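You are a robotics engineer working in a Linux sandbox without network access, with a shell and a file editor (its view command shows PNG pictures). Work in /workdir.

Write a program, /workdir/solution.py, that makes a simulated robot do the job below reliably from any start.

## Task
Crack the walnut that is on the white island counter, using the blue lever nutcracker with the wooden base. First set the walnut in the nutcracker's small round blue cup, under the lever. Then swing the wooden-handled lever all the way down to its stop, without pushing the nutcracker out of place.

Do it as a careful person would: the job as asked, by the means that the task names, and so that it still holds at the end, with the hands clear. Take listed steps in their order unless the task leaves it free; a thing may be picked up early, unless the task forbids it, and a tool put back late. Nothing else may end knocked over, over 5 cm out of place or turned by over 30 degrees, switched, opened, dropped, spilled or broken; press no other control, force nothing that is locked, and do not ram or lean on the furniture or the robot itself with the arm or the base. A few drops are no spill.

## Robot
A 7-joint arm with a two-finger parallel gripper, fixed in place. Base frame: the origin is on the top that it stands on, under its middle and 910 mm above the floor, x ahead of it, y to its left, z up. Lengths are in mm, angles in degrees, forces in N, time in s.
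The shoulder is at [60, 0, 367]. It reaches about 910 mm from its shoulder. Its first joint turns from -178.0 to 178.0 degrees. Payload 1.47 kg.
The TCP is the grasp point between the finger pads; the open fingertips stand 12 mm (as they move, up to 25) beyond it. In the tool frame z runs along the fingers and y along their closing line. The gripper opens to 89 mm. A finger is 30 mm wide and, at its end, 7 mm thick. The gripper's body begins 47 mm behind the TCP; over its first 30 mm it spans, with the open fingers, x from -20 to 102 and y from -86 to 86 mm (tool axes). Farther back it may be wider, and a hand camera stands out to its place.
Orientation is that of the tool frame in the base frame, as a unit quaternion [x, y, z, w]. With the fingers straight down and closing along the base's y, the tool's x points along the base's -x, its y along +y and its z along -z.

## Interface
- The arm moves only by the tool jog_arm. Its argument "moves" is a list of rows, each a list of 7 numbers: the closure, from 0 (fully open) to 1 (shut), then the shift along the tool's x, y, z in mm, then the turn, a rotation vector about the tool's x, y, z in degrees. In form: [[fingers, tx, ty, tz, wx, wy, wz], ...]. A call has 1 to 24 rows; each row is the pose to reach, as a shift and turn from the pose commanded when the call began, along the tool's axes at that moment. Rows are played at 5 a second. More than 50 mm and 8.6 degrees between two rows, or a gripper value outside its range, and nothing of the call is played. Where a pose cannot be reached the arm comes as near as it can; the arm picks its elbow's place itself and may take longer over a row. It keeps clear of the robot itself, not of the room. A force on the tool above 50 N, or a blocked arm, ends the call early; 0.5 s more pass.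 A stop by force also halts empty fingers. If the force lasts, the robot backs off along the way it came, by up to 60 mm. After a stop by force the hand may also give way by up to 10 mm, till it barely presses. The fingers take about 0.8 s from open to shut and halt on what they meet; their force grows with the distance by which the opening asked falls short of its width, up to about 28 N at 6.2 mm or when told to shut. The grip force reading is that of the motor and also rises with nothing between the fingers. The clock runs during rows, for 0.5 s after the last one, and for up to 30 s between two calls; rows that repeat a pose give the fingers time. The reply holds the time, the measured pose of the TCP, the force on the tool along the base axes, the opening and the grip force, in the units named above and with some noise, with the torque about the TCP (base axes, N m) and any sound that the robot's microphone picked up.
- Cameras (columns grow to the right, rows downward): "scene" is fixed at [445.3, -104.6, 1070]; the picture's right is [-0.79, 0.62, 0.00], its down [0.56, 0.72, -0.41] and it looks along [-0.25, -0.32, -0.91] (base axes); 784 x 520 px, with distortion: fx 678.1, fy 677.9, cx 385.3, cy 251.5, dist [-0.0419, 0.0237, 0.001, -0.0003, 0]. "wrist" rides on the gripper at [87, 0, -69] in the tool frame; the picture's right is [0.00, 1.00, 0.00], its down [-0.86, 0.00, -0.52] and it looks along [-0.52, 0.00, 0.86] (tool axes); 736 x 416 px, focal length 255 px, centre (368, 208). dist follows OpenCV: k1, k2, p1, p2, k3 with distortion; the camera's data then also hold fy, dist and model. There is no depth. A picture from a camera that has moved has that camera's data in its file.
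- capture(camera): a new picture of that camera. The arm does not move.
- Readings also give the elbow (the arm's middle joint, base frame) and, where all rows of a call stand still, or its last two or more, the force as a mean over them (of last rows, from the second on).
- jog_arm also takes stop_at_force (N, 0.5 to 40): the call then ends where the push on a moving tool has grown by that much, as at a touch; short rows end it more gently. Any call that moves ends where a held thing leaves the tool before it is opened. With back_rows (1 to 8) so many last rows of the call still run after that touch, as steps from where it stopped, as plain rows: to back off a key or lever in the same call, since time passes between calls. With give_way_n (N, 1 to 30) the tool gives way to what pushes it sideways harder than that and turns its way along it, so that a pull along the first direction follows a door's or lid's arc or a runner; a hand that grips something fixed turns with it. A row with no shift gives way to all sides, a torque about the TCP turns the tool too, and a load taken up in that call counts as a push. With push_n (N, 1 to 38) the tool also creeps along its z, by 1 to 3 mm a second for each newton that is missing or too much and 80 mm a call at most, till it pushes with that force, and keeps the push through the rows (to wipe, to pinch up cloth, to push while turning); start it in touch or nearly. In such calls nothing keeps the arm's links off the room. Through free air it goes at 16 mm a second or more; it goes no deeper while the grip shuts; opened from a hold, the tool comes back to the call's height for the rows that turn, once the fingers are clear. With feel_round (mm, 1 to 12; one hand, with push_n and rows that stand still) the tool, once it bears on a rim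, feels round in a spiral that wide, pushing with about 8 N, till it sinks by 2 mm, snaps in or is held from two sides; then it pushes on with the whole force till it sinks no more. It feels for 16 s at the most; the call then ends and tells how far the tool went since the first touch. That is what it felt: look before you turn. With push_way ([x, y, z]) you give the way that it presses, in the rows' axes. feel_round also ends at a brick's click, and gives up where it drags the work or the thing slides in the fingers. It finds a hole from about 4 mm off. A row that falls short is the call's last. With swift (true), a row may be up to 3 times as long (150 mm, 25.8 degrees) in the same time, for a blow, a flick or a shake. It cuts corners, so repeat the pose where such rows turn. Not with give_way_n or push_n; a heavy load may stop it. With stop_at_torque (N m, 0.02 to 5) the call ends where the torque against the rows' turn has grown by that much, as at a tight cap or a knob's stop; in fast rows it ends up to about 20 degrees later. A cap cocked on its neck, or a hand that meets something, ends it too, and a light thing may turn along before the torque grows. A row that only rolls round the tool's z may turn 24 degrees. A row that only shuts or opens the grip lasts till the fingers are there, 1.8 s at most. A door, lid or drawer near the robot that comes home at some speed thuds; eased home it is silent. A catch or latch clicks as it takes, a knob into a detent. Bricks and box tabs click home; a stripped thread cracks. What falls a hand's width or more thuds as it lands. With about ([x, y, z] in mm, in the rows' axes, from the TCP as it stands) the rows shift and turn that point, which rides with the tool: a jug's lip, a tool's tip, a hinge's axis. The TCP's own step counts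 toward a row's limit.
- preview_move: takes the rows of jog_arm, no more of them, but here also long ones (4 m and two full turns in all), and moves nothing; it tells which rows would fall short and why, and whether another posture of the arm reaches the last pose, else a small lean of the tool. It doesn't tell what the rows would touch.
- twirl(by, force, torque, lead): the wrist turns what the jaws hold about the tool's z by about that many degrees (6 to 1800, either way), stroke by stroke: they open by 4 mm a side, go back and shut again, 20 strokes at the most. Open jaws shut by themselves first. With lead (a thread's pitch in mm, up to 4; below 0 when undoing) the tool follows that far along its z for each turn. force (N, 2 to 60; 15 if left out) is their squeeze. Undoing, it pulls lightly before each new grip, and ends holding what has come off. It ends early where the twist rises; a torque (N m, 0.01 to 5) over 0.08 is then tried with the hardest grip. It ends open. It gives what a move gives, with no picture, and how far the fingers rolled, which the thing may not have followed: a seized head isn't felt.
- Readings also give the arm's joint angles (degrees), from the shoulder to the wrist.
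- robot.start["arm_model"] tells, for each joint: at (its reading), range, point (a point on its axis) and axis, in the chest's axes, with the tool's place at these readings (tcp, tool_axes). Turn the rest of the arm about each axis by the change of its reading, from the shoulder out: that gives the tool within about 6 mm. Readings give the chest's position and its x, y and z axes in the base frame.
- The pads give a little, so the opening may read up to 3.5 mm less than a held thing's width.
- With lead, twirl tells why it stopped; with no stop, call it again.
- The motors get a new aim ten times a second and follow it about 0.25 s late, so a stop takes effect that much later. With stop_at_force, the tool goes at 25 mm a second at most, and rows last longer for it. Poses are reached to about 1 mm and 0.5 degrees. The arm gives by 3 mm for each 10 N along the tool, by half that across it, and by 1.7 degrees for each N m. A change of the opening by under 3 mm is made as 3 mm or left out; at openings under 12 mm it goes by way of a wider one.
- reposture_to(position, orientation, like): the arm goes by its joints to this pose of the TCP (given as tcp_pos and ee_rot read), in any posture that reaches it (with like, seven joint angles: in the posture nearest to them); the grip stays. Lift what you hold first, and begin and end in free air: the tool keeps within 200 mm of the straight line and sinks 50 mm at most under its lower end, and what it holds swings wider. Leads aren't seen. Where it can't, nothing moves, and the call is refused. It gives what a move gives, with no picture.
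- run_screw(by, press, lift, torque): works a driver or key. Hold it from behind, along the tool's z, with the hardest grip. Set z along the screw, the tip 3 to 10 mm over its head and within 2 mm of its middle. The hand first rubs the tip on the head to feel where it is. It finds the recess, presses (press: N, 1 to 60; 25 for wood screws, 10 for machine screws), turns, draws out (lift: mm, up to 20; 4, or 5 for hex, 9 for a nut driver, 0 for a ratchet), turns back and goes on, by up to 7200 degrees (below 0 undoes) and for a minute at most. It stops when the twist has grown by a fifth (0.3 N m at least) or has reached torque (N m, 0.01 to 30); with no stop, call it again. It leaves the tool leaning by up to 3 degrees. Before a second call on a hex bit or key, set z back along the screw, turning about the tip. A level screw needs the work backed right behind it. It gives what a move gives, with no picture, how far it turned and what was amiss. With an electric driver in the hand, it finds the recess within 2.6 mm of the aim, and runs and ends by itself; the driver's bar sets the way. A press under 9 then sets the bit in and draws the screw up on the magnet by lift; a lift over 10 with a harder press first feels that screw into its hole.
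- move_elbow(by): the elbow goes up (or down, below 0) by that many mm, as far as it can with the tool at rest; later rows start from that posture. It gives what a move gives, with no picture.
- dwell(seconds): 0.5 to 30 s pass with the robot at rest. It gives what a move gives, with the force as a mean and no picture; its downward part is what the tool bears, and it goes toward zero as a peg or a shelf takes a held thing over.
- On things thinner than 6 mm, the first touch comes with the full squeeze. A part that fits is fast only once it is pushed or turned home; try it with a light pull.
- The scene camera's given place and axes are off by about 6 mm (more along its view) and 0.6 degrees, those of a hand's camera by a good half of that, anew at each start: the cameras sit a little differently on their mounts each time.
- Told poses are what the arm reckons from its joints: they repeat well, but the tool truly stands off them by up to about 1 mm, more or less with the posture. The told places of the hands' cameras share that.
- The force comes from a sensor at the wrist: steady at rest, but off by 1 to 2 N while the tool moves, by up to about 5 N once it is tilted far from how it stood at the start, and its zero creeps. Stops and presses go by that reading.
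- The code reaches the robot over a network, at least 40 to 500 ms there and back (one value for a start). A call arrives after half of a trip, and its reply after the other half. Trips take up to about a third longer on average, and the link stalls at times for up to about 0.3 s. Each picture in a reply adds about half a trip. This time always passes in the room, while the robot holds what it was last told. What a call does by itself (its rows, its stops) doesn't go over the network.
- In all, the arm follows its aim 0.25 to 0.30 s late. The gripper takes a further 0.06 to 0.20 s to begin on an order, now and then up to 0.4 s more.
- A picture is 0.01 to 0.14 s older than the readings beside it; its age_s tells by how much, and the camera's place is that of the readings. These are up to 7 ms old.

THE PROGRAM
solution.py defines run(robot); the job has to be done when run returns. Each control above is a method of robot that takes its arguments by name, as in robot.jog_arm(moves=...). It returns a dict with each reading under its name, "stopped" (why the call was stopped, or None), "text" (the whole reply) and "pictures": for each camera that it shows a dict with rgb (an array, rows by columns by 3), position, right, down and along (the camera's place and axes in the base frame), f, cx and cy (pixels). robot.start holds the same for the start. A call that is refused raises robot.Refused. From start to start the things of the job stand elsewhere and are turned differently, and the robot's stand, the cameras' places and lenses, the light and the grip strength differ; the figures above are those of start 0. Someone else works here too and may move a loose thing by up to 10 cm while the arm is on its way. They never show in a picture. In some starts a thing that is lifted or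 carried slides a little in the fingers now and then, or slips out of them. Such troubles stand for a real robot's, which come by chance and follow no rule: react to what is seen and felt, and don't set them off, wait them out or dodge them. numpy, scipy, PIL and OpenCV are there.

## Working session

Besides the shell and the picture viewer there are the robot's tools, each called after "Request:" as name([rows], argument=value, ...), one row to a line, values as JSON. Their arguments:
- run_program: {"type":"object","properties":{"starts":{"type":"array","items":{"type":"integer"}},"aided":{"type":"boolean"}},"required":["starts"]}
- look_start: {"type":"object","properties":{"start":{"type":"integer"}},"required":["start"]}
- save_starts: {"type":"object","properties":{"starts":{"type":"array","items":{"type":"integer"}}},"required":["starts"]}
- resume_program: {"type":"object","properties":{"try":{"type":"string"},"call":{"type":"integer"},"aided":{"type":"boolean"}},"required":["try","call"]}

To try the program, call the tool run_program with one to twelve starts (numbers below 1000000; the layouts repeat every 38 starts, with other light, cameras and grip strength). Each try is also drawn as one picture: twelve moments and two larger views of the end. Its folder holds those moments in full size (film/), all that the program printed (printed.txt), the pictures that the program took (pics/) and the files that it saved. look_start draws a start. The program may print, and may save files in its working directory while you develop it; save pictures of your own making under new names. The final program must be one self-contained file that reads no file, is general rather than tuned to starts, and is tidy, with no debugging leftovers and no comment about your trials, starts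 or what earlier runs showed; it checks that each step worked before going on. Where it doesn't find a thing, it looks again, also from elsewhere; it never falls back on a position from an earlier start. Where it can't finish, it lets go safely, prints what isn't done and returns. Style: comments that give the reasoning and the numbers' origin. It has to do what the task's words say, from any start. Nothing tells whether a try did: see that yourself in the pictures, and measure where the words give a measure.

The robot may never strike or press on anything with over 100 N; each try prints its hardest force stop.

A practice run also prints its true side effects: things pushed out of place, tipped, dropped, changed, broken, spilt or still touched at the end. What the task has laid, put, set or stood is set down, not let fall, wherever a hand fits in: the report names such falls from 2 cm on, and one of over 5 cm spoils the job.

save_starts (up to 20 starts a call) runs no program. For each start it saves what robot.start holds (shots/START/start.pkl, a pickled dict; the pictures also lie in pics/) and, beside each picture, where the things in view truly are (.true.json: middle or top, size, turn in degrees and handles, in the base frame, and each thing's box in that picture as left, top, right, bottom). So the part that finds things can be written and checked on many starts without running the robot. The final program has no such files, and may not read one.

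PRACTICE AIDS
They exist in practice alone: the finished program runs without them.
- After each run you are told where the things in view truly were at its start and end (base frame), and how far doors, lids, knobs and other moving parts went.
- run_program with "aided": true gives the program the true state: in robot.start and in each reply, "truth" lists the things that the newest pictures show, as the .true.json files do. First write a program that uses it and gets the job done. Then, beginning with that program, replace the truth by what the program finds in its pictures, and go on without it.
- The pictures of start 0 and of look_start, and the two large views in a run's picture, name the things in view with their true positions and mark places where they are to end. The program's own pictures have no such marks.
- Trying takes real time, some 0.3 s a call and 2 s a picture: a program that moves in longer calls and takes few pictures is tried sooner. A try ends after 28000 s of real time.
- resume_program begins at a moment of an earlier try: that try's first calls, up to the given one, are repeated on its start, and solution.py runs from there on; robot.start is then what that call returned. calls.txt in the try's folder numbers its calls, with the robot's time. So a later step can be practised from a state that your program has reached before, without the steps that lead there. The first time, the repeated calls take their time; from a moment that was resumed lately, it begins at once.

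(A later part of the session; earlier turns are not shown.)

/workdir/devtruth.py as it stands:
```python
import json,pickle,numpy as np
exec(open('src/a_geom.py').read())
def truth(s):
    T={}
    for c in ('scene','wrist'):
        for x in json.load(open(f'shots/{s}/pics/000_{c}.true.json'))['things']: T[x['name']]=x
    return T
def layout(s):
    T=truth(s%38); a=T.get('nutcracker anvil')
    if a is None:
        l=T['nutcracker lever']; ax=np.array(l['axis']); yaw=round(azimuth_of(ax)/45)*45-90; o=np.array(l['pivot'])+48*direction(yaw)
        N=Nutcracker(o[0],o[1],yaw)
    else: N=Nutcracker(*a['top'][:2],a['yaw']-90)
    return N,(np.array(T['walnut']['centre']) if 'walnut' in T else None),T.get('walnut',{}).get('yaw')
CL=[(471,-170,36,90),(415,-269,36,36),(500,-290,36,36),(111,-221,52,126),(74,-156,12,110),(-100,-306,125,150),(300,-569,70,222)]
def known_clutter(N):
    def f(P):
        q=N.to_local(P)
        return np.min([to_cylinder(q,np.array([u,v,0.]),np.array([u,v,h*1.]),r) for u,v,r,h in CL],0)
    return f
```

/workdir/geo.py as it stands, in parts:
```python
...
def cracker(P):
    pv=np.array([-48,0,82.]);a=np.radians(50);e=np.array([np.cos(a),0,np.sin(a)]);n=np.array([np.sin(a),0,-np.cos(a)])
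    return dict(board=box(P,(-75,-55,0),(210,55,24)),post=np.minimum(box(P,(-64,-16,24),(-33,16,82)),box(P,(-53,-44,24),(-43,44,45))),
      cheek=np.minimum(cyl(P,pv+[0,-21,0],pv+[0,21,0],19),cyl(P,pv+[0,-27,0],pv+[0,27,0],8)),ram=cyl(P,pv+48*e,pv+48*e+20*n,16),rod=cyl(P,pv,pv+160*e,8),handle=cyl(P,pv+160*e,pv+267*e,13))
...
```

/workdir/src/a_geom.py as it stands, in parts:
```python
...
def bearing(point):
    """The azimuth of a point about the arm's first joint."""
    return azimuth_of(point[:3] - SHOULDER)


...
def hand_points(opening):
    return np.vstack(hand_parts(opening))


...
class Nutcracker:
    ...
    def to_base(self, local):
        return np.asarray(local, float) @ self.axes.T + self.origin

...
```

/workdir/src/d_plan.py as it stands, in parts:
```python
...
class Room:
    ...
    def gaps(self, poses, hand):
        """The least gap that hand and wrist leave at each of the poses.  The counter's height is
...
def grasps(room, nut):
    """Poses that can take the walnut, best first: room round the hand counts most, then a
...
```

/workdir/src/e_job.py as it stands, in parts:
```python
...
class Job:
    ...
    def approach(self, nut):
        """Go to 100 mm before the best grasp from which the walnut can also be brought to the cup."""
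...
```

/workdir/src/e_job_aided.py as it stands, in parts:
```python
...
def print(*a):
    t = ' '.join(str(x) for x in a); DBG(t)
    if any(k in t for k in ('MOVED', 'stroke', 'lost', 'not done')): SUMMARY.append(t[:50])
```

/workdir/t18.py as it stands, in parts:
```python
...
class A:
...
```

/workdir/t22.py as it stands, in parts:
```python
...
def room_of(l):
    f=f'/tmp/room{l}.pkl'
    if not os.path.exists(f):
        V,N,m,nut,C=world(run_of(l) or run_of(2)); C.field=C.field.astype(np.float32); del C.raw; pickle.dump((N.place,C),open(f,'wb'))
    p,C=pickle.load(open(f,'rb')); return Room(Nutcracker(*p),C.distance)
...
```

```bash
cd /workdir && cat > t25.py <<'E'
import sys
from t22 import *
l=int(sys.argv[1]); R=room_of(l); N=R.cracker
for v in (100,73,40,20,0,-20,-40,-73,-100):
    line=''
    for u in (0,25,48,60,80,110,150,190,228,250):
        on=abs(v)<54 and u<209
        if np.hypot(u,v)<46: line+='    .   '; continue
        w=N.to_base([u,v,39 if on else 15])
        j=Job.__new__(Job); j.arm=A(bearing(R.cracker.origin)-54); j.kinematics=K; j.side=0; j.blocked=[]; j.room=R
        try: g=j.approach(w); line+='%5d/%2d'%(g[3]-bearing(w),R.gaps([g],hand_points(52))[0])
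        except Unfinished: line+=' FAIL%3d'%len(grasps(R,w))
    print('%5d'%v,line,flush=True)
E
export OMP_NUM_THREADS=1; (timeout 3000 python3 t25.py 2 > /tmp/n0.txt 2>&1 & timeout 3000 python3 t25.py 21 > /tmp/n1.txt 2>&1; wait); cat /tmp/n0.txt; echo; cat /tmp/n1.txt
```

```text
  100    80/20   80/20   80/20   80/20   80/20   85/22   85/21   85/21   80/22   80/22
   73    95/ 6  100/ 7  100/ 8  100/ 8  100/ 8  100/ 8  100/ 7  100/ 9   70/22   80/20
   40     .      65/18   75/19   80/19   80/19   80/19   80/19   80/19 FAIL  2  165/16
   20     .       .      50/13   50/19   80/19   80/19   80/19   80/19 FAIL  0 -135/ 8
    0     .       .    FAIL  0   50/ 7   80/14   80/19   80/19   80/19 FAIL  0 -145/10
  -20     .       .    FAIL  0   50/ 2   80/13   80/19   80/19   80/19 FAIL  0 -150/14
  -40     .    FAIL  0   50/ 0   50/ 4   70/17   80/19   80/19   80/19 -165/-1 -160/16
  -73  FAIL  0 FAIL  0 FAIL  0 FAIL  0 FAIL  0 FAIL  0   80/ 3   85/ 6  -75/17  -75/21
 -100   130/ 4  140/ 5   50/ 5   50/ 5   60/ 8   70/12   75/20   80/22   80/21   80/22

  100    80/20   80/20   80/20   80/20   80/20   80/19   85/21   85/22   80/22   80/22
   73    80/ 0   85/ 1   90/ 4   90/ 4   95/ 6  100/ 7  100/ 7  100/ 9   70/21   80/20
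   40     .      65/18   75/19   80/19   80/19   80/19   80/19   80/19   55/-2   50/ 9
   20     .       .      50/13   55/19   80/19   80/19   80/19   80/19 FAIL  0   50/ 8
    0     .       .      50/-1   50/ 8   80/15   80/19   80/19   80/19 FAIL  0 -145/11
  -20     .       .    FAIL  0   50/ 2   80/13   80/19   80/19   80/19 FAIL  0 -145/13
  -40     .     -85/ 3  -95/ 1   50/ 4   75/16   80/19   80/19   80/19 -165/ 0 -155/16
  -73  FAIL  0 FAIL  0 FAIL  0 FAIL  0 FAIL  0   80/ 1   85/ 4   90/ 5  -69/17  -70/21
 -100   -85/ 3  -80/ 4   50/ 5   55/ 7   55/11   75/13   80/22   80/22   85/20   80/20
```

```bash
cd /workdir; ls; ls src; wc -l src/*; cat mk.sh
```

```text
base.py
data.py
devtruth.py
geo.py
kin.py
mk.sh
pics
rl.py
runs
sheet.py
shots
solution.py
src
srch.py
start0
summ.sh
t1.py
t10.py
t11.py
t12.py
t13.py
t14.py
t15.py
t16.py
t17.py
t18.py
t19.py
t2.py
t20.py
t21.py
t22.py
t23.py
t24.py
t25.py
t3.py
t4.py
t5.py
t6.py
t7.py
t8.py
t9.py
tab.py
util.py
vis.py
a_geom.py
b_arm.py
c2_clutter.py
c_vision.py
d_plan.py
dbg.py
e_job.py
e_job_aided.py
  268 src/a_geom.py
  138 src/b_arm.py
   66 src/c2_clutter.py
  257 src/c_vision.py
   95 src/d_plan.py
   16 src/dbg.py
  297 src/e_job.py
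  154 src/e_job_aided.py
 1291 total
#!/bin/bash
cd /workdir
if [ "$1" = aided ]; then cat src/a_geom.py src/dbg.py src/b_arm.py src/d_plan.py src/e_job_aided.py > solution.py
else cat src/a_geom.py src/dbg.py src/b_arm.py src/c_vision.py src/c2_clutter.py src/d_plan.py src/e_job.py > solution.py; fi
python3 -c "import solution"
```

```bash
cd /workdir; cat src/a_geom.py src/dbg.py src/b_arm.py
```

```text
import functools
import itertools

import cv2
import numpy as np
from scipy import ndimage
from scipy.optimize import least_squares
from scipy.spatial.transform import Rotation

UP = np.array([0.0, 0.0, 1.0])

# ---------------------------------------------------------------------------
# Sizes (mm, degrees, N)
# ---------------------------------------------------------------------------

# The robot, from its data sheet; its stand measured in pictures.
SHOULDER = np.array([60.0, 0.0, 367.0])
UPPER_ARM, FOREARM = 298.0, 351.0
WRIST_BACK = 247.0              # TCP to the last bending joint, along the tool
WRIST_OFFSET = 76.0             # ... and across it, on the shoulder's side
WRIST_RADIUS = 55.0             # covers the wrist's housings and the forearm
FULL_OPENING = 88.8
STAND_PLATE = ((-136, -131, 68), (136, 230, 101))   # overhangs a round foot
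STAND_FOOT_RADIUS = 116.0

# The walnut is 38 x 33 x 30 and rests on its flattest side.
NUT_HALF_HEIGHT = 15.0
NUT_RADIUS = 17.0

# The nutcracker, measured in side and top views.  Its frame has the origin on
# the counter under the cup, x along the board away from the hinge, z up.
BOARD = ((-73.3, -54.2, 0), (209, 54.2, 24))
CUP_RADIUS, CUP_FLOOR, CUP_RIM = 29.0, 32.0, 38.5
HINGE = np.array([-48.0, 0.0, 82.0])
LEVER_REST, LEVER_STOP = 50.0, -5.0     # slope of the lever: sprung up / on its stop
HANDLE_FROM, HANDLE_TO, HANDLE_RADIUS = 157.0, 264.0, 12.0

# Where the walnut's middle sits in the hand (tool frame): 8 mm inside the pads'
# tip and lower edge, so that the leaning fingers clear the counter and the rim.
GRIP = np.array([-7.0, 0.0, 15.5])
PICK_OPENING = 52.0             # 7 mm to spare on each side of the walnut's length


class Unfinished(Exception):
    """The job cannot be carried on; the message says what is not done."""


# ---------------------------------------------------------------------------
# Poses.  A pose is the array [x, y, z of the TCP, heading, lean, roll].  Headings
# are not wrapped, so a path between two poses also says which way the hand turns.
# ---------------------------------------------------------------------------

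def direction(azimuth):
    a = np.radians(azimuth)
    return np.array([np.cos(a), np.sin(a), 0.0])


def azimuth_of(v):
    return np.degrees(np.arctan2(v[1], v[0]))


def wrap(angle):
    return (angle + 180.0) % 360.0 - 180.0


def turn(rotvec):
    return Rotation.from_rotvec(rotvec, degrees=True).as_matrix()


def attitude(heading, lean=0.0, roll=0.0):
    """Tool axes with the camera towards `heading`.  A positive lean swings the
    fingers towards the heading too, which brings the camera on top."""
    ahead, t = direction(heading), np.radians(lean)
    x = ahead * np.cos(t) + UP * np.sin(t)
    z = ahead * np.sin(t) - UP * np.cos(t)
    return np.column_stack([x, np.cross(z, x), z]) @ turn([0, 0, roll])


def axes_of(pose):
    return attitude(*pose[3:])


def holding(point, heading, lean, roll=0.0, grip=GRIP):
    """The pose that puts the hand's point `grip` at `point`."""
    return np.array([*(point - attitude(heading, lean, roll) @ grip), heading, lean, roll])


def shifted(pose, by):
    return pose + np.concatenate([by, np.zeros(3)])


def backed_off(pose, by):
    return shifted(pose, -by * axes_of(pose)[:, 2])


def bearing(point):
    """The azimuth of a point about the arm's first joint."""
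    return azimuth_of(point[:3] - SHOULDER)


def around_robot(azimuth, radius, height, turned=0.0, lean=0.0):
    """A pose whose camera faces away from the robot, or `turned` from there."""
    return np.array([*(SHOULDER * [1, 1, 0] + radius * direction(azimuth) + height * UP),
                     azimuth + turned, lean, 0.0])


def sample_path(poses, step, angle):
    """Poses along a path, at most `step` mm and `angle` degrees apart."""
    path = []
    for a, b in zip(poses, poses[1:]):
        heading, lean, roll = np.abs(b - a)[3:]
        n = np.ceil(max(np.linalg.norm((b - a)[:3]) / step, np.hypot(heading + roll, lean) / angle, 1))
        path += [a + (b - a) * t for t in np.arange(1, n + 1) / n]
    return path


# ---------------------------------------------------------------------------
# Shapes, for keeping the hand clear of things
# ---------------------------------------------------------------------------

def circle(middle, radius, count=24):
    a = np.linspace(0, 2 * np.pi, count, endpoint=False)
    return np.asarray(middle, float) + radius * np.column_stack([np.cos(a), np.sin(a), 0 * a])


def corners(low, high):
    return np.array(list(itertools.product(*zip(low, high))), float)


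def to_box(points, low, high):
    d = np.maximum(np.array(low) - points, points - np.array(high))
    return np.linalg.norm(np.maximum(d, 0), axis=-1) + np.minimum(d.max(-1), 0)


def to_cylinder(points, a, b, radius):
    length = np.linalg.norm(b - a)
    axis = (b - a) / length
    t = (points - a) @ axis
    radial = np.linalg.norm(points - a - t[..., None] * axis, axis=-1) - radius
    axial = np.abs(t - length / 2) - length / 2
    return (np.hypot(np.maximum(radial, 0), np.maximum(axial, 0))
            + np.minimum(np.maximum(radial, axial), 0))


def bar_points(a, b, half_a, half_b=None, step=8.0):
    """Surface points of a bar from a to b whose section is a rectangle in x, y."""
    a, b, half_a = np.array(a, float), np.array(b, float), np.array(half_a, float)
    half_b = half_a if half_b is None else np.array(half_b, float)
    points = []
    for t in np.linspace(0, 1, int(np.linalg.norm(b - a) / step) + 2):
        hx, hy = half_a + t * (half_b - half_a)
        x, y = np.meshgrid(np.linspace(-hx, hx, int(2 * hx / step) + 2),
                           np.linspace(-hy, hy, int(2 * hy / step) + 2))
        keep = (np.abs(x) == hx) | (np.abs(y) == hy) | (t == 0)
        points.append(np.column_stack([x[keep], y[keep], 0 * x[keep]]) + a + t * (b - a))
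    return np.vstack(points)


def fingertip(opening):
    """How far the tips stand beyond the TCP: they ride on 55 mm links, 12 mm when open."""
    return np.sqrt(55.0 ** 2 - (opening / 2 - 8.7) ** 2) - 30.0


def hand_parts(opening):
    """Surface points of the hand's parts in the tool frame, from its outline in pictures."""
    tip, half = fingertip(opening), opening / 2
    elbow_y = np.interp(opening, [0, 36, 89], [46, 62, 81])
    elbow_z = np.interp(opening, [0, 36, 89], [-38, -46, -70])
    parts = [bar_points((0, 0, -47), (0, 0, -155), (22, 52), (38, 46), 12),      # body
             bar_points((0, 0, -155), (0, 0, -200), (38, 38), step=12),          # flange
             bar_points((-45, 0, -85), (-45, 0, -125), (13, 17)),                # box on the back
             bar_points((80, 0, -92), (35, 0, -122), (5, 5)),                    # camera stalk
             bar_points((98, 0, -67), (99, 0, -94), (4, 14), (12, 14)),          # camera
             bar_points((86, 0, -73), (86, 0, -98), (12, 14))]
    for s in (1, -1):
        parts += [bar_points((0, s * (half + 3.5), tip), (0, s * (half + 3.5), tip - 41), (15, 3.5)),
                  bar_points((0, s * (half + 10.5), tip - 10), (0, s * (half + 10.5), tip - 41), (9, 3.5)),
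                  bar_points((0, s * (half + 11), tip - 41), (0, s * 22, -50), (15, 6)),
                  bar_points((0, s * (half + 12), tip - 44), (0, s * elbow_y, elbow_z), (10, 6), (7, 6)),
                  bar_points((0, s * elbow_y, elbow_z), (0, s * 45, -85), (7, 6))]
    return parts


def hand_points(opening):
    return np.vstack(hand_parts(opening))


def elbow_over(wrist):
    """The highest place of the elbow for this place of the wrist."""
    span = np.linalg.norm(SHOULDER - wrist)
    bend = np.arccos(np.clip((FOREARM ** 2 + span ** 2 - UPPER_ARM ** 2) / (2 * FOREARM * span), -1, 1))
    toward = (SHOULDER - wrist) / span
    outward = direction(bearing(wrist))
    above = outward * toward[2] - UP * (toward @ outward)
    return wrist + FOREARM * (toward * np.cos(bend) + above * np.sin(bend))


def wrist_joint(pose):
    """The last bending joint: it is set off from the tool's axis towards the elbow."""
    z = axes_of(pose)[:, 2]
    end = pose[:3] - z * WRIST_BACK
    offset = elbow_over(end + 40 * (UP - direction(bearing(end)))) - end
    offset -= z * (offset @ z)
    return end + offset / max(np.linalg.norm(offset), 1.0) * WRIST_OFFSET


def wrist_balls(pose):
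    """Middles of balls that cover the wrist and the forearm's near half."""
    z, joint = axes_of(pose)[:, 2], wrist_joint(pose)
    forearm = elbow_over(joint) - joint
    return np.array([pose[:3] - z * 215, pose[:3] - z * WRIST_BACK] + [joint + t * forearm for t in (0, 0.2, 0.4)])


class Nutcracker:
    """Where the nutcracker stands: its cup's x, y and the board's azimuth."""

    def __init__(self, x, y, yaw):
        self.place = np.array([x, y, yaw], float)
        self.origin, self.yaw = np.array([x, y, 0.0]), yaw
        self.axes = turn([0, 0, yaw])
        self.facing = bearing(self.origin) + wrap(yaw + 180 - bearing(self.origin))     # heading into the cup

    def to_base(self, local):
        return np.asarray(local, float) @ self.axes.T + self.origin

    def to_local(self, points):
        return (points - self.origin) @ self.axes

    @staticmethod
    def on_lever(along, above=0.0, slope=LEVER_REST):
        """A point of the lever, in the nutcracker's frame."""
        c, s = np.cos(np.radians(slope)), np.sin(np.radians(slope))
        return HINGE + np.array([along * c - above * s, 0.0, along * s + above * c])

    def outlines(self):
        """Corners of convex shapes that cover it."""
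        lever = [self.on_lever(along, above) + [0, side, 0] for along in (0, HANDLE_TO) for above in (-13, 13) for side in (-13, 13)]
        return [self.to_base(part) for part in (corners(*BOARD), corners((-70, -30, 24), (0, 30, 130)), lever)]

    def distance(self, points):
        """From the nutcracker with its lever up.  Heights over board and cup count
        fourfold: they are known far better than where the nutcracker stands."""
        q, lever, side = self.to_local(points), self.on_lever, np.array([0.0, 27.0, 0.0])
        tall = np.array([1.0, 1.0, 4.0])
        return np.min([to_box(q * tall, BOARD[0] * tall, BOARD[1] * tall),
                       to_cylinder(q * tall, 0 * UP, CUP_RIM * tall * UP, CUP_RADIUS),
                       to_box(q, (-64, -16, 24), (-33, 16, 82)),                 # post
                       to_box(q, (-53, -45, 24), (-28, 45, 40)),                 # ribs and bolts
                       to_cylinder(q, HINGE - side, HINGE + side, 19),           # hinge
                       to_cylinder(q, lever(48), lever(48, -20), 16),            # ram
                       to_cylinder(q, HINGE, lever(HANDLE_FROM), 8),
                       to_cylinder(q, lever(HANDLE_FROM), lever(HANDLE_TO), HANDLE_RADIUS)], axis=0)


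def stand_outlines():
    """Corners of the convex parts of the robot's stand and column."""
    axis = SHOULDER * [1, 1, 0]
    return [corners(*STAND_PLATE), np.vstack([circle(z * UP, STAND_FOOT_RADIUS) for z in (0, 70)]),
            np.vstack([circle(axis + z * UP, 64) for z in (100, 300)])]


def to_robot(points):
    """Distance from the robot's stand, base flange and column."""
    axis = SHOULDER * [1, 1, 0]
    return np.min([to_box(points, *STAND_PLATE),
                   to_cylinder(points, 0 * UP, 70 * UP, STAND_FOOT_RADIUS),
                   to_cylinder(points, axis + 100 * UP, axis + 115 * UP, 64),
                   to_cylinder(points, axis + 100 * UP, SHOULDER + 60 * UP, 52)], axis=0)


def DBG(*a):
    with open('dbg.txt', 'a') as f:
        f.write(' '.join(map(str, a)) + '\n')


_LOG = []
def LOG(job, view):
    import json, sys
    tag = sys._getframe(2).f_code.co_name
    _LOG.append(dict(tag=tag, tcp=list(job.arm.reply['tcp_pos']), rot=list(job.arm.reply['ee_rot']), width=job.arm.width(), mount=list(job.mount)))
    DBG('## look', len(_LOG) - 1, tag, job.arm.reply['clock'])
    for t in view.get('truth') or []:
        if t['name'] == 'walnut' and tag != 'survey': DBG('true', tag, t.get('centre'), t.get('yaw'), t)
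    json.dump(_LOG, open('log.json', 'w'))


# ---------------------------------------------------------------------------
# The arm
# ---------------------------------------------------------------------------

class Kinematics:
    """The arm follows a path with the least motion of its joints, so where its elbow ends up
    depends on the whole way.  This plays a way through beforehand."""

    def __init__(self, start):
        model, chest, axes = start["arm_model"], np.array(start["chest position"]), np.array(start["chest axes"])
        self.at = np.array(model["at"])
        self.low, self.high = (np.array(model["range"]) + [4, -4]).T       # joints ease off before their ends
        self.points, self.tcp = chest + np.array(model["point"]) @ axes, chest + np.array(model["tcp"]) @ axes
        self.axes, self.tool = np.array(model["axis"]) @ axes, (np.array(model["tool_axes"]) @ axes).T

    def forward(self, joints):
        """TCP, tool axes, and a point on each joint's axis with that axis."""
        rotation, shift, points, axes = np.eye(3), np.zeros(3), [], []
        for point, axis, turned in zip(self.points, self.axes, turn(self.axes * (joints - self.at)[:, None])):
            points.append(rotation @ point + shift)
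            axes.append(rotation @ axis)
            rotation, shift = rotation @ turned, points[-1] - rotation @ turned @ point
        return rotation @ self.tcp + shift, rotation @ self.tool, np.array(points), np.array(axes)

    def play(self, joints, poses):
        """The joint angles after this way; None if it is out of reach, or if the elbow sinks
        more than 80 mm under its highest place and so swings out over the counter."""
        joints = np.array(joints, float)
        for pose in sample_path(poses, 20, 4):
            for _ in range(6):
                tcp, tool, points, axes = self.forward(joints)
                error = np.concatenate([(pose[:3] - tcp) / 1000,        # metres and radians
                                        Rotation.from_matrix(axes_of(pose) @ tool.T).as_rotvec()])
                if np.abs(error).max() < 0.001:
                    break
                jacobian = np.vstack([np.cross(axes, tcp - points).T / 1000, axes.T])
                step = np.degrees(np.linalg.pinv(jacobian) @ error)
                free = ~((joints <= self.low) & (step < 0) | (joints >= self.high) & (step > 0))
                step = np.degrees(np.linalg.pinv(jacobian * free) @ error)
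                joints = np.clip(joints + step * min(1, 15 / np.abs(step).max()), self.low, self.high)
            else:
                return None
            if points[3, 2] < elbow_over(points[5])[2] - 80:
                return None
        return joints


class Arm:
    """Moves the tool along paths given in the base frame."""

    MAX_ROWS = 24

    def __init__(self, robot):
        self.robot, self.reply = robot, robot.start
        self.opening = FULL_OPENING
        self.frame = self.measured()        # position and axes that the next rows count from
        position, axes = self.frame
        self.pose = np.array([*position, bearing(position) + wrap(azimuth_of(axes[:, 0]) - bearing(position)), 0, 0])

    def measured(self):
        return np.array(self.reply["tcp_pos"], float), Rotation.from_quat(self.reply["ee_rot"]).as_matrix()

    def lag(self):
        """How far the TCP stands off its aim; this carries over to nearby poses."""
        return self.measured()[0] - self.frame[0]

    def width(self):
        return self.reply["gripper_width"]

    def joints(self):
        return self.reply["joint angles"]

    def rows(self, poses):
        position, axes = self.frame
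        closure = float(np.clip(1 - self.opening / FULL_OPENING, 0, 1))
        return [[closure, *(axes.T @ (pose[:3] - position)).tolist(),
                 *Rotation.from_matrix(axes.T @ axes_of(pose)).as_rotvec(degrees=True).tolist()] for pose in poses]

    def can_follow(self, poses):
        """Whether joints and self-collision allow this path from where the arm is."""
        path = sample_path([self.pose, *poses], 40, 12)
        keep = np.unique(np.linspace(len(path) - 1, 0, self.MAX_ROWS).round().astype(int))
        try:
            answer = self.robot.preview_move(moves=self.rows([path[i] for i in keep]))
        except self.robot.Refused as e:
            DBG('   refused', e)
            return False
        DBG('   preview', answer["text"][:130])
        return "fall short" not in answer["text"]

    def follow(self, poses, step=35.0, angle=7.0, loaded=False, **options):
        """Go through the poses; False if the move was stopped or fell short.
        `loaded` says that the tool pushes on something and so lags its aim."""
        path = sample_path([self.pose, *poses], step, angle)
        for i in range(0, len(path), self.MAX_ROWS):
            part = path[i:i + self.MAX_ROWS]
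            self.reply = self.robot.jog_arm(moves=self.rows(part), **options)
            position, axes = self.measured()
            DBG('   at', position.round(1), (position - part[-1][:3]).round(1), part[-1][3:].round(), [round(j) for j in self.reply['joint angles']], 'E', round(self.reply['elbow'][2] - elbow_over(wrist_joint(part[-1]))[2]), self.reply['ft_force'], self.width(), (self.reply['stopped'] or '')[:70], self.reply.get('heard', ''))

            def apart(pose):        # a degree weighs as 2 mm; free moves end within 2 mm and 0.5 degrees
                return (np.linalg.norm(pose[:3] - position)
                        + 2 * np.degrees(Rotation.from_matrix(axes.T @ axes_of(pose)).magnitude()))

            if self.reply["stopped"] or (apart(part[-1]) > 10 and not loaded):
                self.pose = np.array([*position, *min([self.pose, *part], key=apart)[3:]])
                self.frame = position, axes
                return False
            self.pose, self.frame = part[-1], (part[-1][:3], axes_of(part[-1]))
        return True

    def swing(self, pose):
        """Go to a high pose on an arc round the robot."""
        a, b = (np.array([bearing(p), np.linalg.norm((p[:3] - SHOULDER)[:2]), p[2], p[3] - bearing(p), p[4]])
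                for p in (self.pose, pose))
        steps = 1 + int(abs(b - a)[0] / 20)
        return self.follow([around_robot(*between) for between in np.linspace(a, b, steps + 1)[1:]], step=45, angle=8)

    def set_opening(self, opening):
        self.opening = opening
        self.reply = self.robot.jog_arm(moves=self.rows([self.pose] * 4))
        DBG('   grip', opening, self.width(), self.reply['ft_force'])

    def reposture(self, pose):
        """Go to a high, upright pose by the joints: elbow up, wrist joints mid-range."""
        like = [bearing(pose), -15, 0, 110, 0, 70, 0]
        try:
            self.reply = self.robot.reposture_to(position=pose[:3].tolist(), like=like,
                                                 orientation=Rotation.from_matrix(axes_of(pose)).as_quat().tolist())
        except self.robot.Refused as e:
            DBG('   refused', e)
            return False
        self.frame = self.measured() if self.reply["stopped"] else (pose[:3], axes_of(pose))
        self.pose = np.array([*self.frame[0], *pose[3:]])
        DBG('   repost', self.pose.round(), self.reply['joint angles'])
        return not self.reply["stopped"]
```

```bash
cd /workdir; cat src/c_vision.py
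```

```text
# ---------------------------------------------------------------------------
# Pictures
#
# Colours are judged by "warmth", log(red / blue) less that of the white counter,
# which cancels the light's strength and cast.  The nutcracker's blue has -0.4, its
# board +0.25, its handle and the walnut +0.5.
# ---------------------------------------------------------------------------

EDGE_MARKS = 48     # sought round each outline


def ramp(value, zero, one):
    return np.clip((value - zero) / (one - zero), 0, 1)


class View:
    """One picture with its camera.  `hand` is (TCP, tool axes, opening) for the wrist camera."""

    def __init__(self, picture, hand=None):
        self.picture, self.hand = picture, hand
        self.mount(np.zeros(6))
        colour = np.log(np.asarray(picture["rgb"], np.float32) + 8)     # 8 keeps the dark parts' grain small
        grey = colour.mean(2)
        colour -= np.median(colour[grey >= np.percentile(grey, 70)], axis=0)
        self.light = colour.mean(2)
        self.warmth = cv2.GaussianBlur(colour[..., 0] - colour[..., 2], (0, 0), 0.7)
        self.redness = cv2.GaussianBlur(colour @ np.float32([1, -2, 1]), (0, 0), 1.5)     # below 0 for yellowish browns
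        self.hidden = np.zeros(grey.shape, np.uint8)
        if hand:
            for part in hand_parts(hand[2]):
                if part[:, 0].max() < 70:                           # not the camera itself
                    self.paint(self.hidden, part @ hand[1].T + hand[0])
            self.hidden = cv2.dilate(self.hidden, np.ones((15, 15), np.uint8))
            self.hidden[int(0.9 * len(grey)):] = 1                  # the gripper's body

    def ring(self, middles, radius, count=12):
        """Circles of this radius (mm) that face the camera: how balls there would be outlined."""
        sight = middles - self.position
        across = np.cross(sight, self.axes[1])
        frame = np.stack([across, np.cross(sight, across)], axis=-2)
        frame /= np.linalg.norm(frame, axis=-1, keepdims=True)
        return middles[..., None, :] + circle(0 * UP, radius, count)[:, :2] @ frame

    def mount(self, error):
        """Shift (mm) and turn (degrees) the camera from its told place, along its own axes."""
        told = np.array([self.picture[name] for name in ("right", "down", "along")], float)
        self.position = np.array(self.picture["position"], float) + error[:3] @ told
        self.axes = turn(error[3:]).T @ told

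    def project(self, points):
        p, q = self.picture, (points - self.position) @ self.axes.T
        x, y = np.moveaxis(q[..., :2] / np.maximum(q[..., 2:], 1), -1, 0)
        if p.get("dist") is not None:
            k1, k2, p1, p2, k3 = p["dist"]
            r = np.minimum(x * x + y * y, 1)
            gain = 1 + r * (k1 + r * (k2 + r * k3))
            x, y = x * gain + 2 * p1 * x * y + p2 * (r + 2 * x * x), y * gain + p1 * (r + 2 * y * y) + 2 * p2 * x * y
        return np.stack([p["cx"] + p["f"] * x, p["cy"] + p.get("fy", p["f"]) * y], axis=-1) - 0.5    # pixels' middles

    def ground(self):
        """Where each pixel's ray meets the counter's plane (far off, if it rises)."""
        p, (rows, columns) = self.picture, np.indices(self.light.shape)
        rays = np.stack([(columns - p["cx"]) / p["f"], (rows - p["cy"]) / p["f"], np.ones(rows.shape)], -1) @ self.axes
        return self.position + rays * self.position[2] / np.maximum(-rays[..., 2:], 1e-3)

    def paint(self, mask, points):
        """Fill the outline of a convex thing in a mask."""
        points = points[(points - self.position) @ self.axes[2] > 15]
        if len(points):
            cv2.fillConvexPoly(mask, cv2.convexHull(self.project(points).astype(np.int32)), 1)

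    def pixel_size(self, point):
        """In mm, at this point."""
        return (point - self.position) @ self.axes[2] / self.picture["f"]

    def read(self, image, pixels):
        """The image at these pixels; NaN where they are outside or behind the hand."""
        where = np.moveaxis(pixels, -1, 0)[::-1]
        return ndimage.map_coordinates(np.where(self.hidden, np.nan, image), where, order=1, cval=np.nan)

    def at(self, image, points):
        return self.read(image, self.project(points))

    def hull(self, points):
        """The outline of a convex thing in the picture: corners, sides and their outward normals."""
        pixels = self.project(points)
        corners = pixels[cv2.convexHull(pixels.astype(np.float32), returnPoints=False)[:, 0]]
        sides = np.roll(corners, -1, axis=0) - corners
        return corners, sides, sides[:, ::-1] * [1, -1] / np.linalg.norm(sides, axis=1, keepdims=True)

    def edge_marks(self, points, sign, reach):
        """Pixels on the edge of a convex thing that is warmer (sign 1) or colder (-1) than
        what is behind it, sought within `reach` mm of where it is expected."""
        if ((points - self.position) @ self.axes[2]).min() < 30:
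            return np.zeros((0, 2))
        span = max(3.0, reach / self.pixel_size(points.mean(0)))
        corners, sides, normals = self.hull(points)
        lengths = np.linalg.norm(sides, axis=1)
        walk = np.linspace(0, lengths.sum(), EDGE_MARKS, endpoint=False)
        k = np.searchsorted(lengths.cumsum(), walk)
        spots = corners[k] + sides[k] * (1 - (lengths.cumsum()[k] - walk) / lengths[k])[:, None]
        steps = np.arange(-span - 1.5, span + 1.6, 0.25)
        profile = sign * self.read(self.warmth, spots[:, None] + steps[:, None] * normals[k, None])
        drop = np.nan_to_num(profile[:, :-12] - profile[:, 12:], nan=np.inf)        # over 3 pixels
        best = drop.argmax(1)
        good = (0.08 < drop.max(1)) & (drop.max(1) < np.inf) & (0 < best) & (best < drop.shape[1] - 1)
        return (spots + steps[best + 6, None] * normals[k])[good]

    def misfit(self, points, marks):
        """How far (pixels) the marks lie outside the outline of these points."""
        if not len(marks):
            return np.zeros(0)
        corners, _, normals = self.hull(points)
        return (marks @ normals.T - (corners * normals).sum(1)).max(1)


def mean_seen(values, axis, least=1):
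    """Mean of the values that are not NaN; NaN where there are fewer than `least`."""
    count = np.isfinite(values).sum(axis)
    return np.where(count >= least, np.nansum(values, axis) / np.maximum(count, 1), np.nan)


def counter_grid(step, reach=850.0):
    """Points of the counter's plane within the arm's reach."""
    x, y = np.meshgrid(*[np.arange(-reach, reach, step)] * 2, indexing="ij")
    return np.stack([x + SHOULDER[0], y, 0 * x], axis=-1)


# ---------------------------------------------------------------------------
# Finding the nutcracker
# ---------------------------------------------------------------------------

def spot_nutcracker(views):
    """Try every blue spot as the cup, with the board every way round; None if nothing fits."""
    blue = [ramp(view.warmth, -0.05, -0.2) for view in views]
    wood = [ramp(view.warmth, 0.08, 0.16) * ramp(view.light, -1.2, -0.8) for view in views]
    plain = [ramp(np.abs(view.warmth), 0.16, 0.08) for view in views]

    def share(images, points):
        seen = np.array([view.at(image, points) for view, image in zip(views, images)])
        return mean_seen(mean_seen(seen, 0), -1, points.shape[-2] // 3)

    cups = counter_grid(6).reshape(-1, 3)
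    cups = cups[share(blue, cups[:, None] + CUP_FLOOR * UP) > 0.6]
    cup, around = circle(CUP_RIM * UP, 15, 6), circle(BOARD[1][2] * UP, 46, 12)
    fit = np.nan_to_num(share(blue, cups[:, None] + cup) * np.minimum(share(wood, cups[:, None] + around), 0.6))
    options = [Nutcracker(x, y, yaw) for x, y, _ in cups[np.argsort(-fit)[:60]] for yaw in range(0, 360, 4)]
    if not options:
        return None
    lever = Nutcracker.on_lever
    parts = [(blue, cup), (blue, [lever(d) for d in range(0, 140, 20)]),
             (wood, [(u, v, 24) for u in range(50, 205, 30) for v in (-44, 0, 44)]),
             (wood, [lever(d) for d in range(175, 260, 20)]),
             (plain, [(u, v, 8) for u in range(50, 205, 50) for v in (-72, 72)] + [(230, -30, 8), (230, 30, 8)])]
    shares = np.array([share(images, np.array([o.to_base(part) for o in options])) for images, part in parts])
    scores = np.nan_to_num(shares, nan=0.6).prod(0)         # a part out of view counts as a middling match
    DBG('spot', scores.max().round(2), shares[:, scores.argmax()].round(2))
    return options[scores.argmax()] if scores.max() > 0.3 else None


def fit_nutcracker(views, guess, mount=None):
    """Fit the outlines of board, cup and handle.  The camera's error on its mount is the same
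    in all pictures, so it is fitted too, unless given.  Returns the nutcracker (None if the
    outlines do not match) and that error."""
    ring = circle(0 * UP, 1)[:, [2, 0, 1]] @ turn([0, LEVER_REST, 0])
    parts = [(1, corners(np.add(BOARD[0], 2 * UP), BOARD[1])),      # rounded underneath
             (-1, np.vstack([circle(BOARD[1][2] * UP, CUP_RADIUS - 2, 48), circle(CUP_RIM * UP, CUP_RADIUS, 48)])),
             (1, np.vstack([HANDLE_RADIUS * ring + Nutcracker.on_lever(d) for d in (HANDLE_FROM, HANDLE_TO)]))]
    start = state = np.concatenate([guess.place, np.zeros(6) if mount is None else mount])
    # The mount's spread is the data sheet's, taken as a third of that because neighbouring marks err alike.
    spread = np.array([100, 100, 10, 2, 2.5, 4.5, 0.25, 0.25, 0.25]) / np.repeat([3, 3 if mount is None else 300], [3, 6])

    def pairs(state):
        cracker = Nutcracker(*state[:3])
        for view in views:
            view.mount(state[3:])
            for sign, part in parts:
                yield view, sign, cracker.to_base(part)

    def misfits(state):
        return np.concatenate([view.misfit(part, m) for (view, _, part), m in zip(pairs(state), marks)])

    for reach in (14, 8, 4, 4):
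        marks = [view.edge_marks(part, sign, reach) for view, sign, part in pairs(state)]
        state = least_squares(lambda s: np.concatenate([misfits(s), (s - start) / spread]), state,
                              loss="soft_l1", f_scale=0.7).x
    close = np.abs(misfits(state)) < 1.5
    DBG('fit', state.round(2), len(close), close.mean().round(2))
    return (Nutcracker(*state[:3]) if close.sum() >= max(25 * len(views), len(close) / 2) else None), state[3:]


def cup_is_filled(view, cracker):
    """Whether a good part of the cup's middle shows brown instead of blue; the ram may hide half."""
    spots = cracker.to_base(np.vstack([circle(CUP_RIM * UP, r, 8) for r in (5, 11)]))
    DBG('filled', (view.at(view.warmth, spots) > 0.1).mean())
    return (view.at(view.warmth, spots) > 0.1).mean() > 0.25


# ---------------------------------------------------------------------------
# Finding the walnut
# ---------------------------------------------------------------------------

def walnut_likeness(view, middles):
    """For each place, the share of directions in which a brown disc of the walnut's size ends.
    Orange things are warmer than it (over 0.85), the floor's wood is redder."""
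    likeness = np.zeros(len(middles))
    brown = (view.at(view.warmth, middles) > 0.2) & (view.at(view.redness, middles) < 0.05)
    inside, outside = (view.at(view.warmth, view.ring(middles[brown], r)) for r in (10, 23))
    ground = np.where(np.isclose(middles[brown, 2:], BOARD[1][2] + NUT_HALF_HEIGHT), 0.25, 0.0)
    ends = ramp(inside, 0.15, 0.25) * ramp(inside - outside, 0.04, 0.14) * ramp(outside - ground, 0.3, 0.15)
    likeness[brown] = np.nan_to_num(mean_seen(ends, -1, 9) * ramp(mean_seen(inside, -1), 1.0, 0.85))
    return likeness


def fit_walnut(views, guess):
    """Fit a ball's outline at the guess's height.  Returns its middle and, for each
    picture, the share of the outline along which an edge lies within 2.5 mm."""
    def misfits(state):
        middle = np.array([*state[:2], guess[2]])
        return [view.misfit(view.ring(middle, state[2], 24), m) * view.pixel_size(guess) for view, m in zip(views, marks)]

    start = state = np.array([*guess[:2], NUT_RADIUS])
    for reach in (8, 6):
        marks = [view.edge_marks(view.ring(np.array([*state[:2], guess[2]]), state[2], 24), 1, reach) for view in views]
        state = least_squares(lambda s: np.concatenate([*misfits(s), 0.3 * (s - start)]), state, loss="soft_l1",
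                              bounds=([-np.inf, -np.inf, NUT_RADIUS - 2.5], [np.inf, np.inf, NUT_RADIUS + 2.5])).x
    return np.array([*state[:2], guess[2]]), np.array([(np.abs(m) < 2.5).sum() / EDGE_MARKS for m in misfits(state)])


def spot_walnut(views, places, least=0.4):
    """The walnut's middle, sought at these places, or None.  Of several pictures two must show
    it.  In full view it matches to 0.85 or more, other round brown things to 0.6."""
    likeness = np.array([walnut_likeness(view, places) for view in views])
    needed = min(2, len(views))
    scores = np.sort(likeness, axis=0)[-needed]
    scores = np.where(scores > 0.6, scores + 0.1 * likeness.sum(0), 0)
    found = []
    while scores.any() and len(found) < 6:
        k = scores.argmax()
        middle, roundness = fit_walnut([v for v, like in zip(views, likeness[:, k]) if like > 0.6], places[k])
        found.append((np.sort(roundness)[-needed] * np.sort(likeness[:, k])[-needed], middle))
        scores[np.linalg.norm(places - places[k], axis=1) < 25] = 0
    DBG('nut', [(round(float(q), 2), m.round().tolist()) for q, m in found])
    quality, middle = max(found, key=lambda entry: entry[0], default=(0, None))
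    return middle if quality > least else None


def resting_places(cracker):
    """Where the walnut's middle can be: over the counter, the board or the cup's floor."""
    places = counter_grid(4, 750).reshape(-1, 3)
    local = cracker.to_local(places)
    places[to_box(local + UP, *BOARD) < 0, 2] = BOARD[1][2]
    places[np.linalg.norm(local, axis=1) < CUP_RADIUS, 2] = CUP_FLOOR
    by_the_post = (local[:, 0] < -CUP_RADIUS / 2) & (to_box(local + UP, *BOARD) < NUT_RADIUS)
    return places[~by_the_post] + NUT_HALF_HEIGHT * UP
```

```bash
cd /workdir; cat src/c2_clutter.py src/d_plan.py
```

```text
# ---------------------------------------------------------------------------
# Mapping the other things on the counter
# ---------------------------------------------------------------------------

CELL = 6.0          # of the map; a drinking glass's rim shows about this wide


def bare_counter(view):
    """Pixels of wide, pale, colourless areas without edges.  The marble's veins and the
    grain change the light by under 1.8 % a pixel; outlines of glass and china by more."""
    slope = ndimage.gaussian_gradient_magnitude(view.light, 1.2)
    bare = (slope < 0.018) & (np.abs(ndimage.gaussian_filter(view.warmth, 1.5)) < 0.13) & (view.light > -0.6)
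    labels, _ = ndimage.label(ndimage.binary_erosion(bare, border_value=1))
    return (labels > 0) & (np.bincount(labels.ravel())[labels] > 2000)      # a glass's mouth is smaller


def counter_top(views, bare, grid):
    """Which points of the grid are on the island: the hull of those that mostly look bare."""
    share = mean_seen(np.array([view.at(mask.astype(float), grid) for view, mask in zip(views, bare)]), 0, 2)
    labels, _ = ndimage.label(share > 0.7)
    cells = np.argwhere(labels == np.bincount(labels[labels > 0], minlength=1).argmax())
    return cv2.fillConvexPoly(np.zeros(labels.shape, np.uint8), cv2.convexHull(cells[:, ::-1].astype(np.int32)), 1) > 0


class Clutter:
    """The space over the counter, carved by the pictures: a cell is free if any of them shows
    bare counter through it, and taken if three or more show an unknown thing there."""

    LEVELS = 50     # 300 mm; the hand travels higher than that where it has not looked

    def __init__(self, views, cracker, nut):
        bare, grid = [bare_counter(view) for view in views], counter_grid(CELL)
        self.corner, top = grid[0, 0], counter_top(views, bare, grid)

        # Shadows have edges too: the stand's reaches 25 mm out, the walnut's 15 mm.
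        lit = (to_box(grid + STAND_PLATE[0][2] * UP, *STAND_PLATE) > 25) & (np.linalg.norm(grid - nut * [1, 1, 0], axis=-1) > NUT_RADIUS + 15)
        cells = np.argwhere((top & lit)[..., None] & (np.arange(self.LEVELS) >= 2))
        votes = np.zeros(len(cells))
        for view, mask in zip(views, bare):
            known = np.zeros(mask.shape, np.uint8)
            for part in [*cracker.outlines(), *stand_outlines(), view.ring(nut, NUT_RADIUS)]:
                view.paint(known, part)
            behind = np.moveaxis((view.ground() - self.corner)[..., :2] / CELL, -1, 0)
            unknown = ndimage.map_coordinates(top, behind, order=0) & ~ndimage.binary_dilation(known, iterations=5)
            evidence = np.where(view.hidden, 0, np.where(mask, -len(views), unknown))
            votes += ndimage.map_coordinates(evidence, view.project(self.corner + CELL * cells).T[::-1], order=0)
            cells, votes = cells[votes >= 0], votes[votes >= 0]
        taken = np.zeros((*top.shape, self.LEVELS), bool)
        taken[tuple(cells[votes >= 3].T)] = True

        # A glass shows only its rim, up to 120 mm high, so what is that low counts as solid down
        # to the counter.  Specks, and lumps that float higher, are chance overlaps of other things.
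        rim = int(120 / CELL)
        labels, _ = ndimage.label(taken, np.ones((3, 3, 3)))
        taken &= ((np.bincount(labels.ravel()) >= 40) & np.isin(np.arange(labels.max() + 1), labels[..., :rim]))[labels]
        taken[..., rim::-1] = np.logical_or.accumulate(taken[..., rim::-1], axis=-1)
        self.raw = taken
        self.field = np.full(taken.shape, 1000.0)
        if taken.any():     # outlines are blurred, so things end half a cell inside the taken space
            self.field = CELL * (ndimage.distance_transform_edt(~taken) - ndimage.distance_transform_cdt(taken) + taken + 0.5)

    def distance(self, points):
        within = ndimage.map_coordinates(self.field, ((points - self.corner) / CELL).T, order=1, mode="nearest")
        return np.maximum(within, points[:, 2] - CELL * self.LEVELS)


# ---------------------------------------------------------------------------
# Planning
#
# The cup lies under the raised lever, so the hand has to come in leaning far over
# with its camera on top.  That takes the last joint close to one of its two ends.
# `side` (+1 or -1) says which: the hand turns that way from the arm's own heading
# to pick the walnut, and keeps to that side from then on.
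# ---------------------------------------------------------------------------

AMPLE = 20.0        # a gap that covers the errors of the cameras and of the shapes above
LEAN = 55.0         # of a grasp; near the placing lean, so the walnut arrives lying flat


class Room:
    """Everything that the hand has to keep clear of."""

    def __init__(self, cracker, clutter):
        self.cracker, self.clutter = cracker, clutter

    def gaps(self, poses, hand):
        """The least gap that hand and wrist leave at each of the poses.  The counter's height is
        known exactly, so 4 mm above it are as good as 20 beside a thing.  Things other than the
        nutcracker are only roughly known and count as half as far from the hand."""
        points = np.vstack([hand @ axes_of(pose).T + pose[:3] for pose in poses])
        balls = np.vstack([wrist_balls(pose) for pose in poses])
        by_hand = np.min([to_robot(points), self.cracker.distance(points), self.clutter(points) / 2, 5 * points[:, 2]], 0)
        by_wrist = np.min([to_robot(balls), self.cracker.distance(balls), self.clutter(balls), balls[:, 2]], 0) - WRIST_RADIUS
        return np.minimum(by_hand.reshape(len(poses), -1).min(1), by_wrist.reshape(len(poses), -1).min(1))


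def grasps(room, nut):
    """Poses that can take the walnut, best first: room round the hand counts most, then a
    lean near LEAN, then a heading across the arm, where its wrist has the most play."""
    hand, ranked = hand_points(PICK_OPENING)[::2], []
    for lean in (LEAN, 60, 65, 45, 35, 20):
        for turned in (side * t for side in (1, -1) for t in range(50, 245, 5)):
            pose = holding(nut, bearing(nut) + turned, lean)
            if abs(turned + wrap(bearing(nut) - bearing(backed_off(pose, WRIST_BACK)))) > 205:
                continue        # beyond the last joint's range
            [gap] = room.gaps([pose], hand)
            if gap > 0:
                gap = min(gap, *room.gaps([backed_off(pose, d) for d in (25, 55, 100)], hand))
                ranked.append((min(gap, AMPLE) - abs(lean - LEAN) / 8 - abs(abs(turned) - 80) / 40, gap, pose))
    ranked.sort(key=lambda entry: -entry[0])
    DBG('grasps', [(float(round(s, 1)), float(round(g, 1)), round(p[3] - bearing(nut)), round(p[4])) for s, g, p in ranked[:6]])
    return [pose for _, gap, pose in ranked if gap > 0]


def elbow_ahead(pose):
    """How far the elbow stands out from the first joint's axis, towards the wrist.
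    At 52 mm the upper arm is upright and joints 1 and 3 line up; an arm that comes
    down from there twists round until they reach their ends."""
    wrist = wrist_joint(pose)
    return (elbow_over(wrist) - SHOULDER) @ direction(bearing(wrist))


def routes(room, start, goal, side, hand, keep_low):
    """Clear ways from start to goal, shortest first: straight, or by one or two poses in
    between.  With keep_low, height counts as length: a walnut that slips must not fall far."""
    middle = bearing((start + goal) / 2)
    low = ((65, 50), (65, 80), (65, 110), (90, 80), (130, 80)) if keep_low else ((65, 80), (130, 80))
    levels = [(r, z, turned, LEAN) for r in (240, 290, 340) for z, turned in low]   # radius, height, turned, lean
    levels += [(r, z, 110, LEAN) for r in (300, 380, 460) for z in (220, 370)] + [(580, 400, 80, 0)]
    stops = [start, goal] + [around_robot(middle + a, r, z, side * turned, lean)
                             for a in (-30, -15, 0, 15, 30) for r, z, turned, lean in levels]
    stops += [shifted(pose, min(up, 400 - pose[2]) * UP) for pose in (start, goal) for up in (120, 300)]
    end_gaps = room.gaps([start, goal], hand)
    if end_gaps[1] < 0:
        return

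    @functools.cache
    def leg(i, j):
        """The elbow's least distance ahead on a leg; minus infinity if the leg is not clear.
        Near a tight start or goal a smaller gap has to do; it widens by 1 mm in 12."""
        path = np.array(sample_path([stops[i], stops[j]], 20, 8))
        from_ends = np.linalg.norm(path[:, None] - [start, goal], axis=-1)
        needed = np.minimum(0.75 * AMPLE, (end_gaps - 2 + from_ends / 12).min(1))
        return min(map(elbow_ahead, path)) if (room.gaps(path, hand) >= needed).all() else -np.inf

    @functools.cache
    def length(i, j):
        step = stops[j] - stops[i]
        return np.linalg.norm(step[:3]) + np.linalg.norm(step[3:]) + (5 * stops[j][2] if keep_low else 0)

    hubs = range(2, len(stops))
    ways = [(0, 1)] + [(0, i, 1) for i in hubs] + [(0, i, j, 1) for i in hubs for j in hubs if i != j]
    ways.sort(key=lambda way: sum(map(length, way, way[1:])))
    for ahead in (100, 60, 20, -1000):
        ahead = min(ahead, elbow_ahead(start) - 10, elbow_ahead(goal) - 10)
        for way in list(ways):
            if all(leg(*pair) >= ahead for pair in (way[:2], way[-2:], *zip(way, way[1:]))):
                ways.remove(way)
                yield [stops[i] for i in way[1:]]
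```

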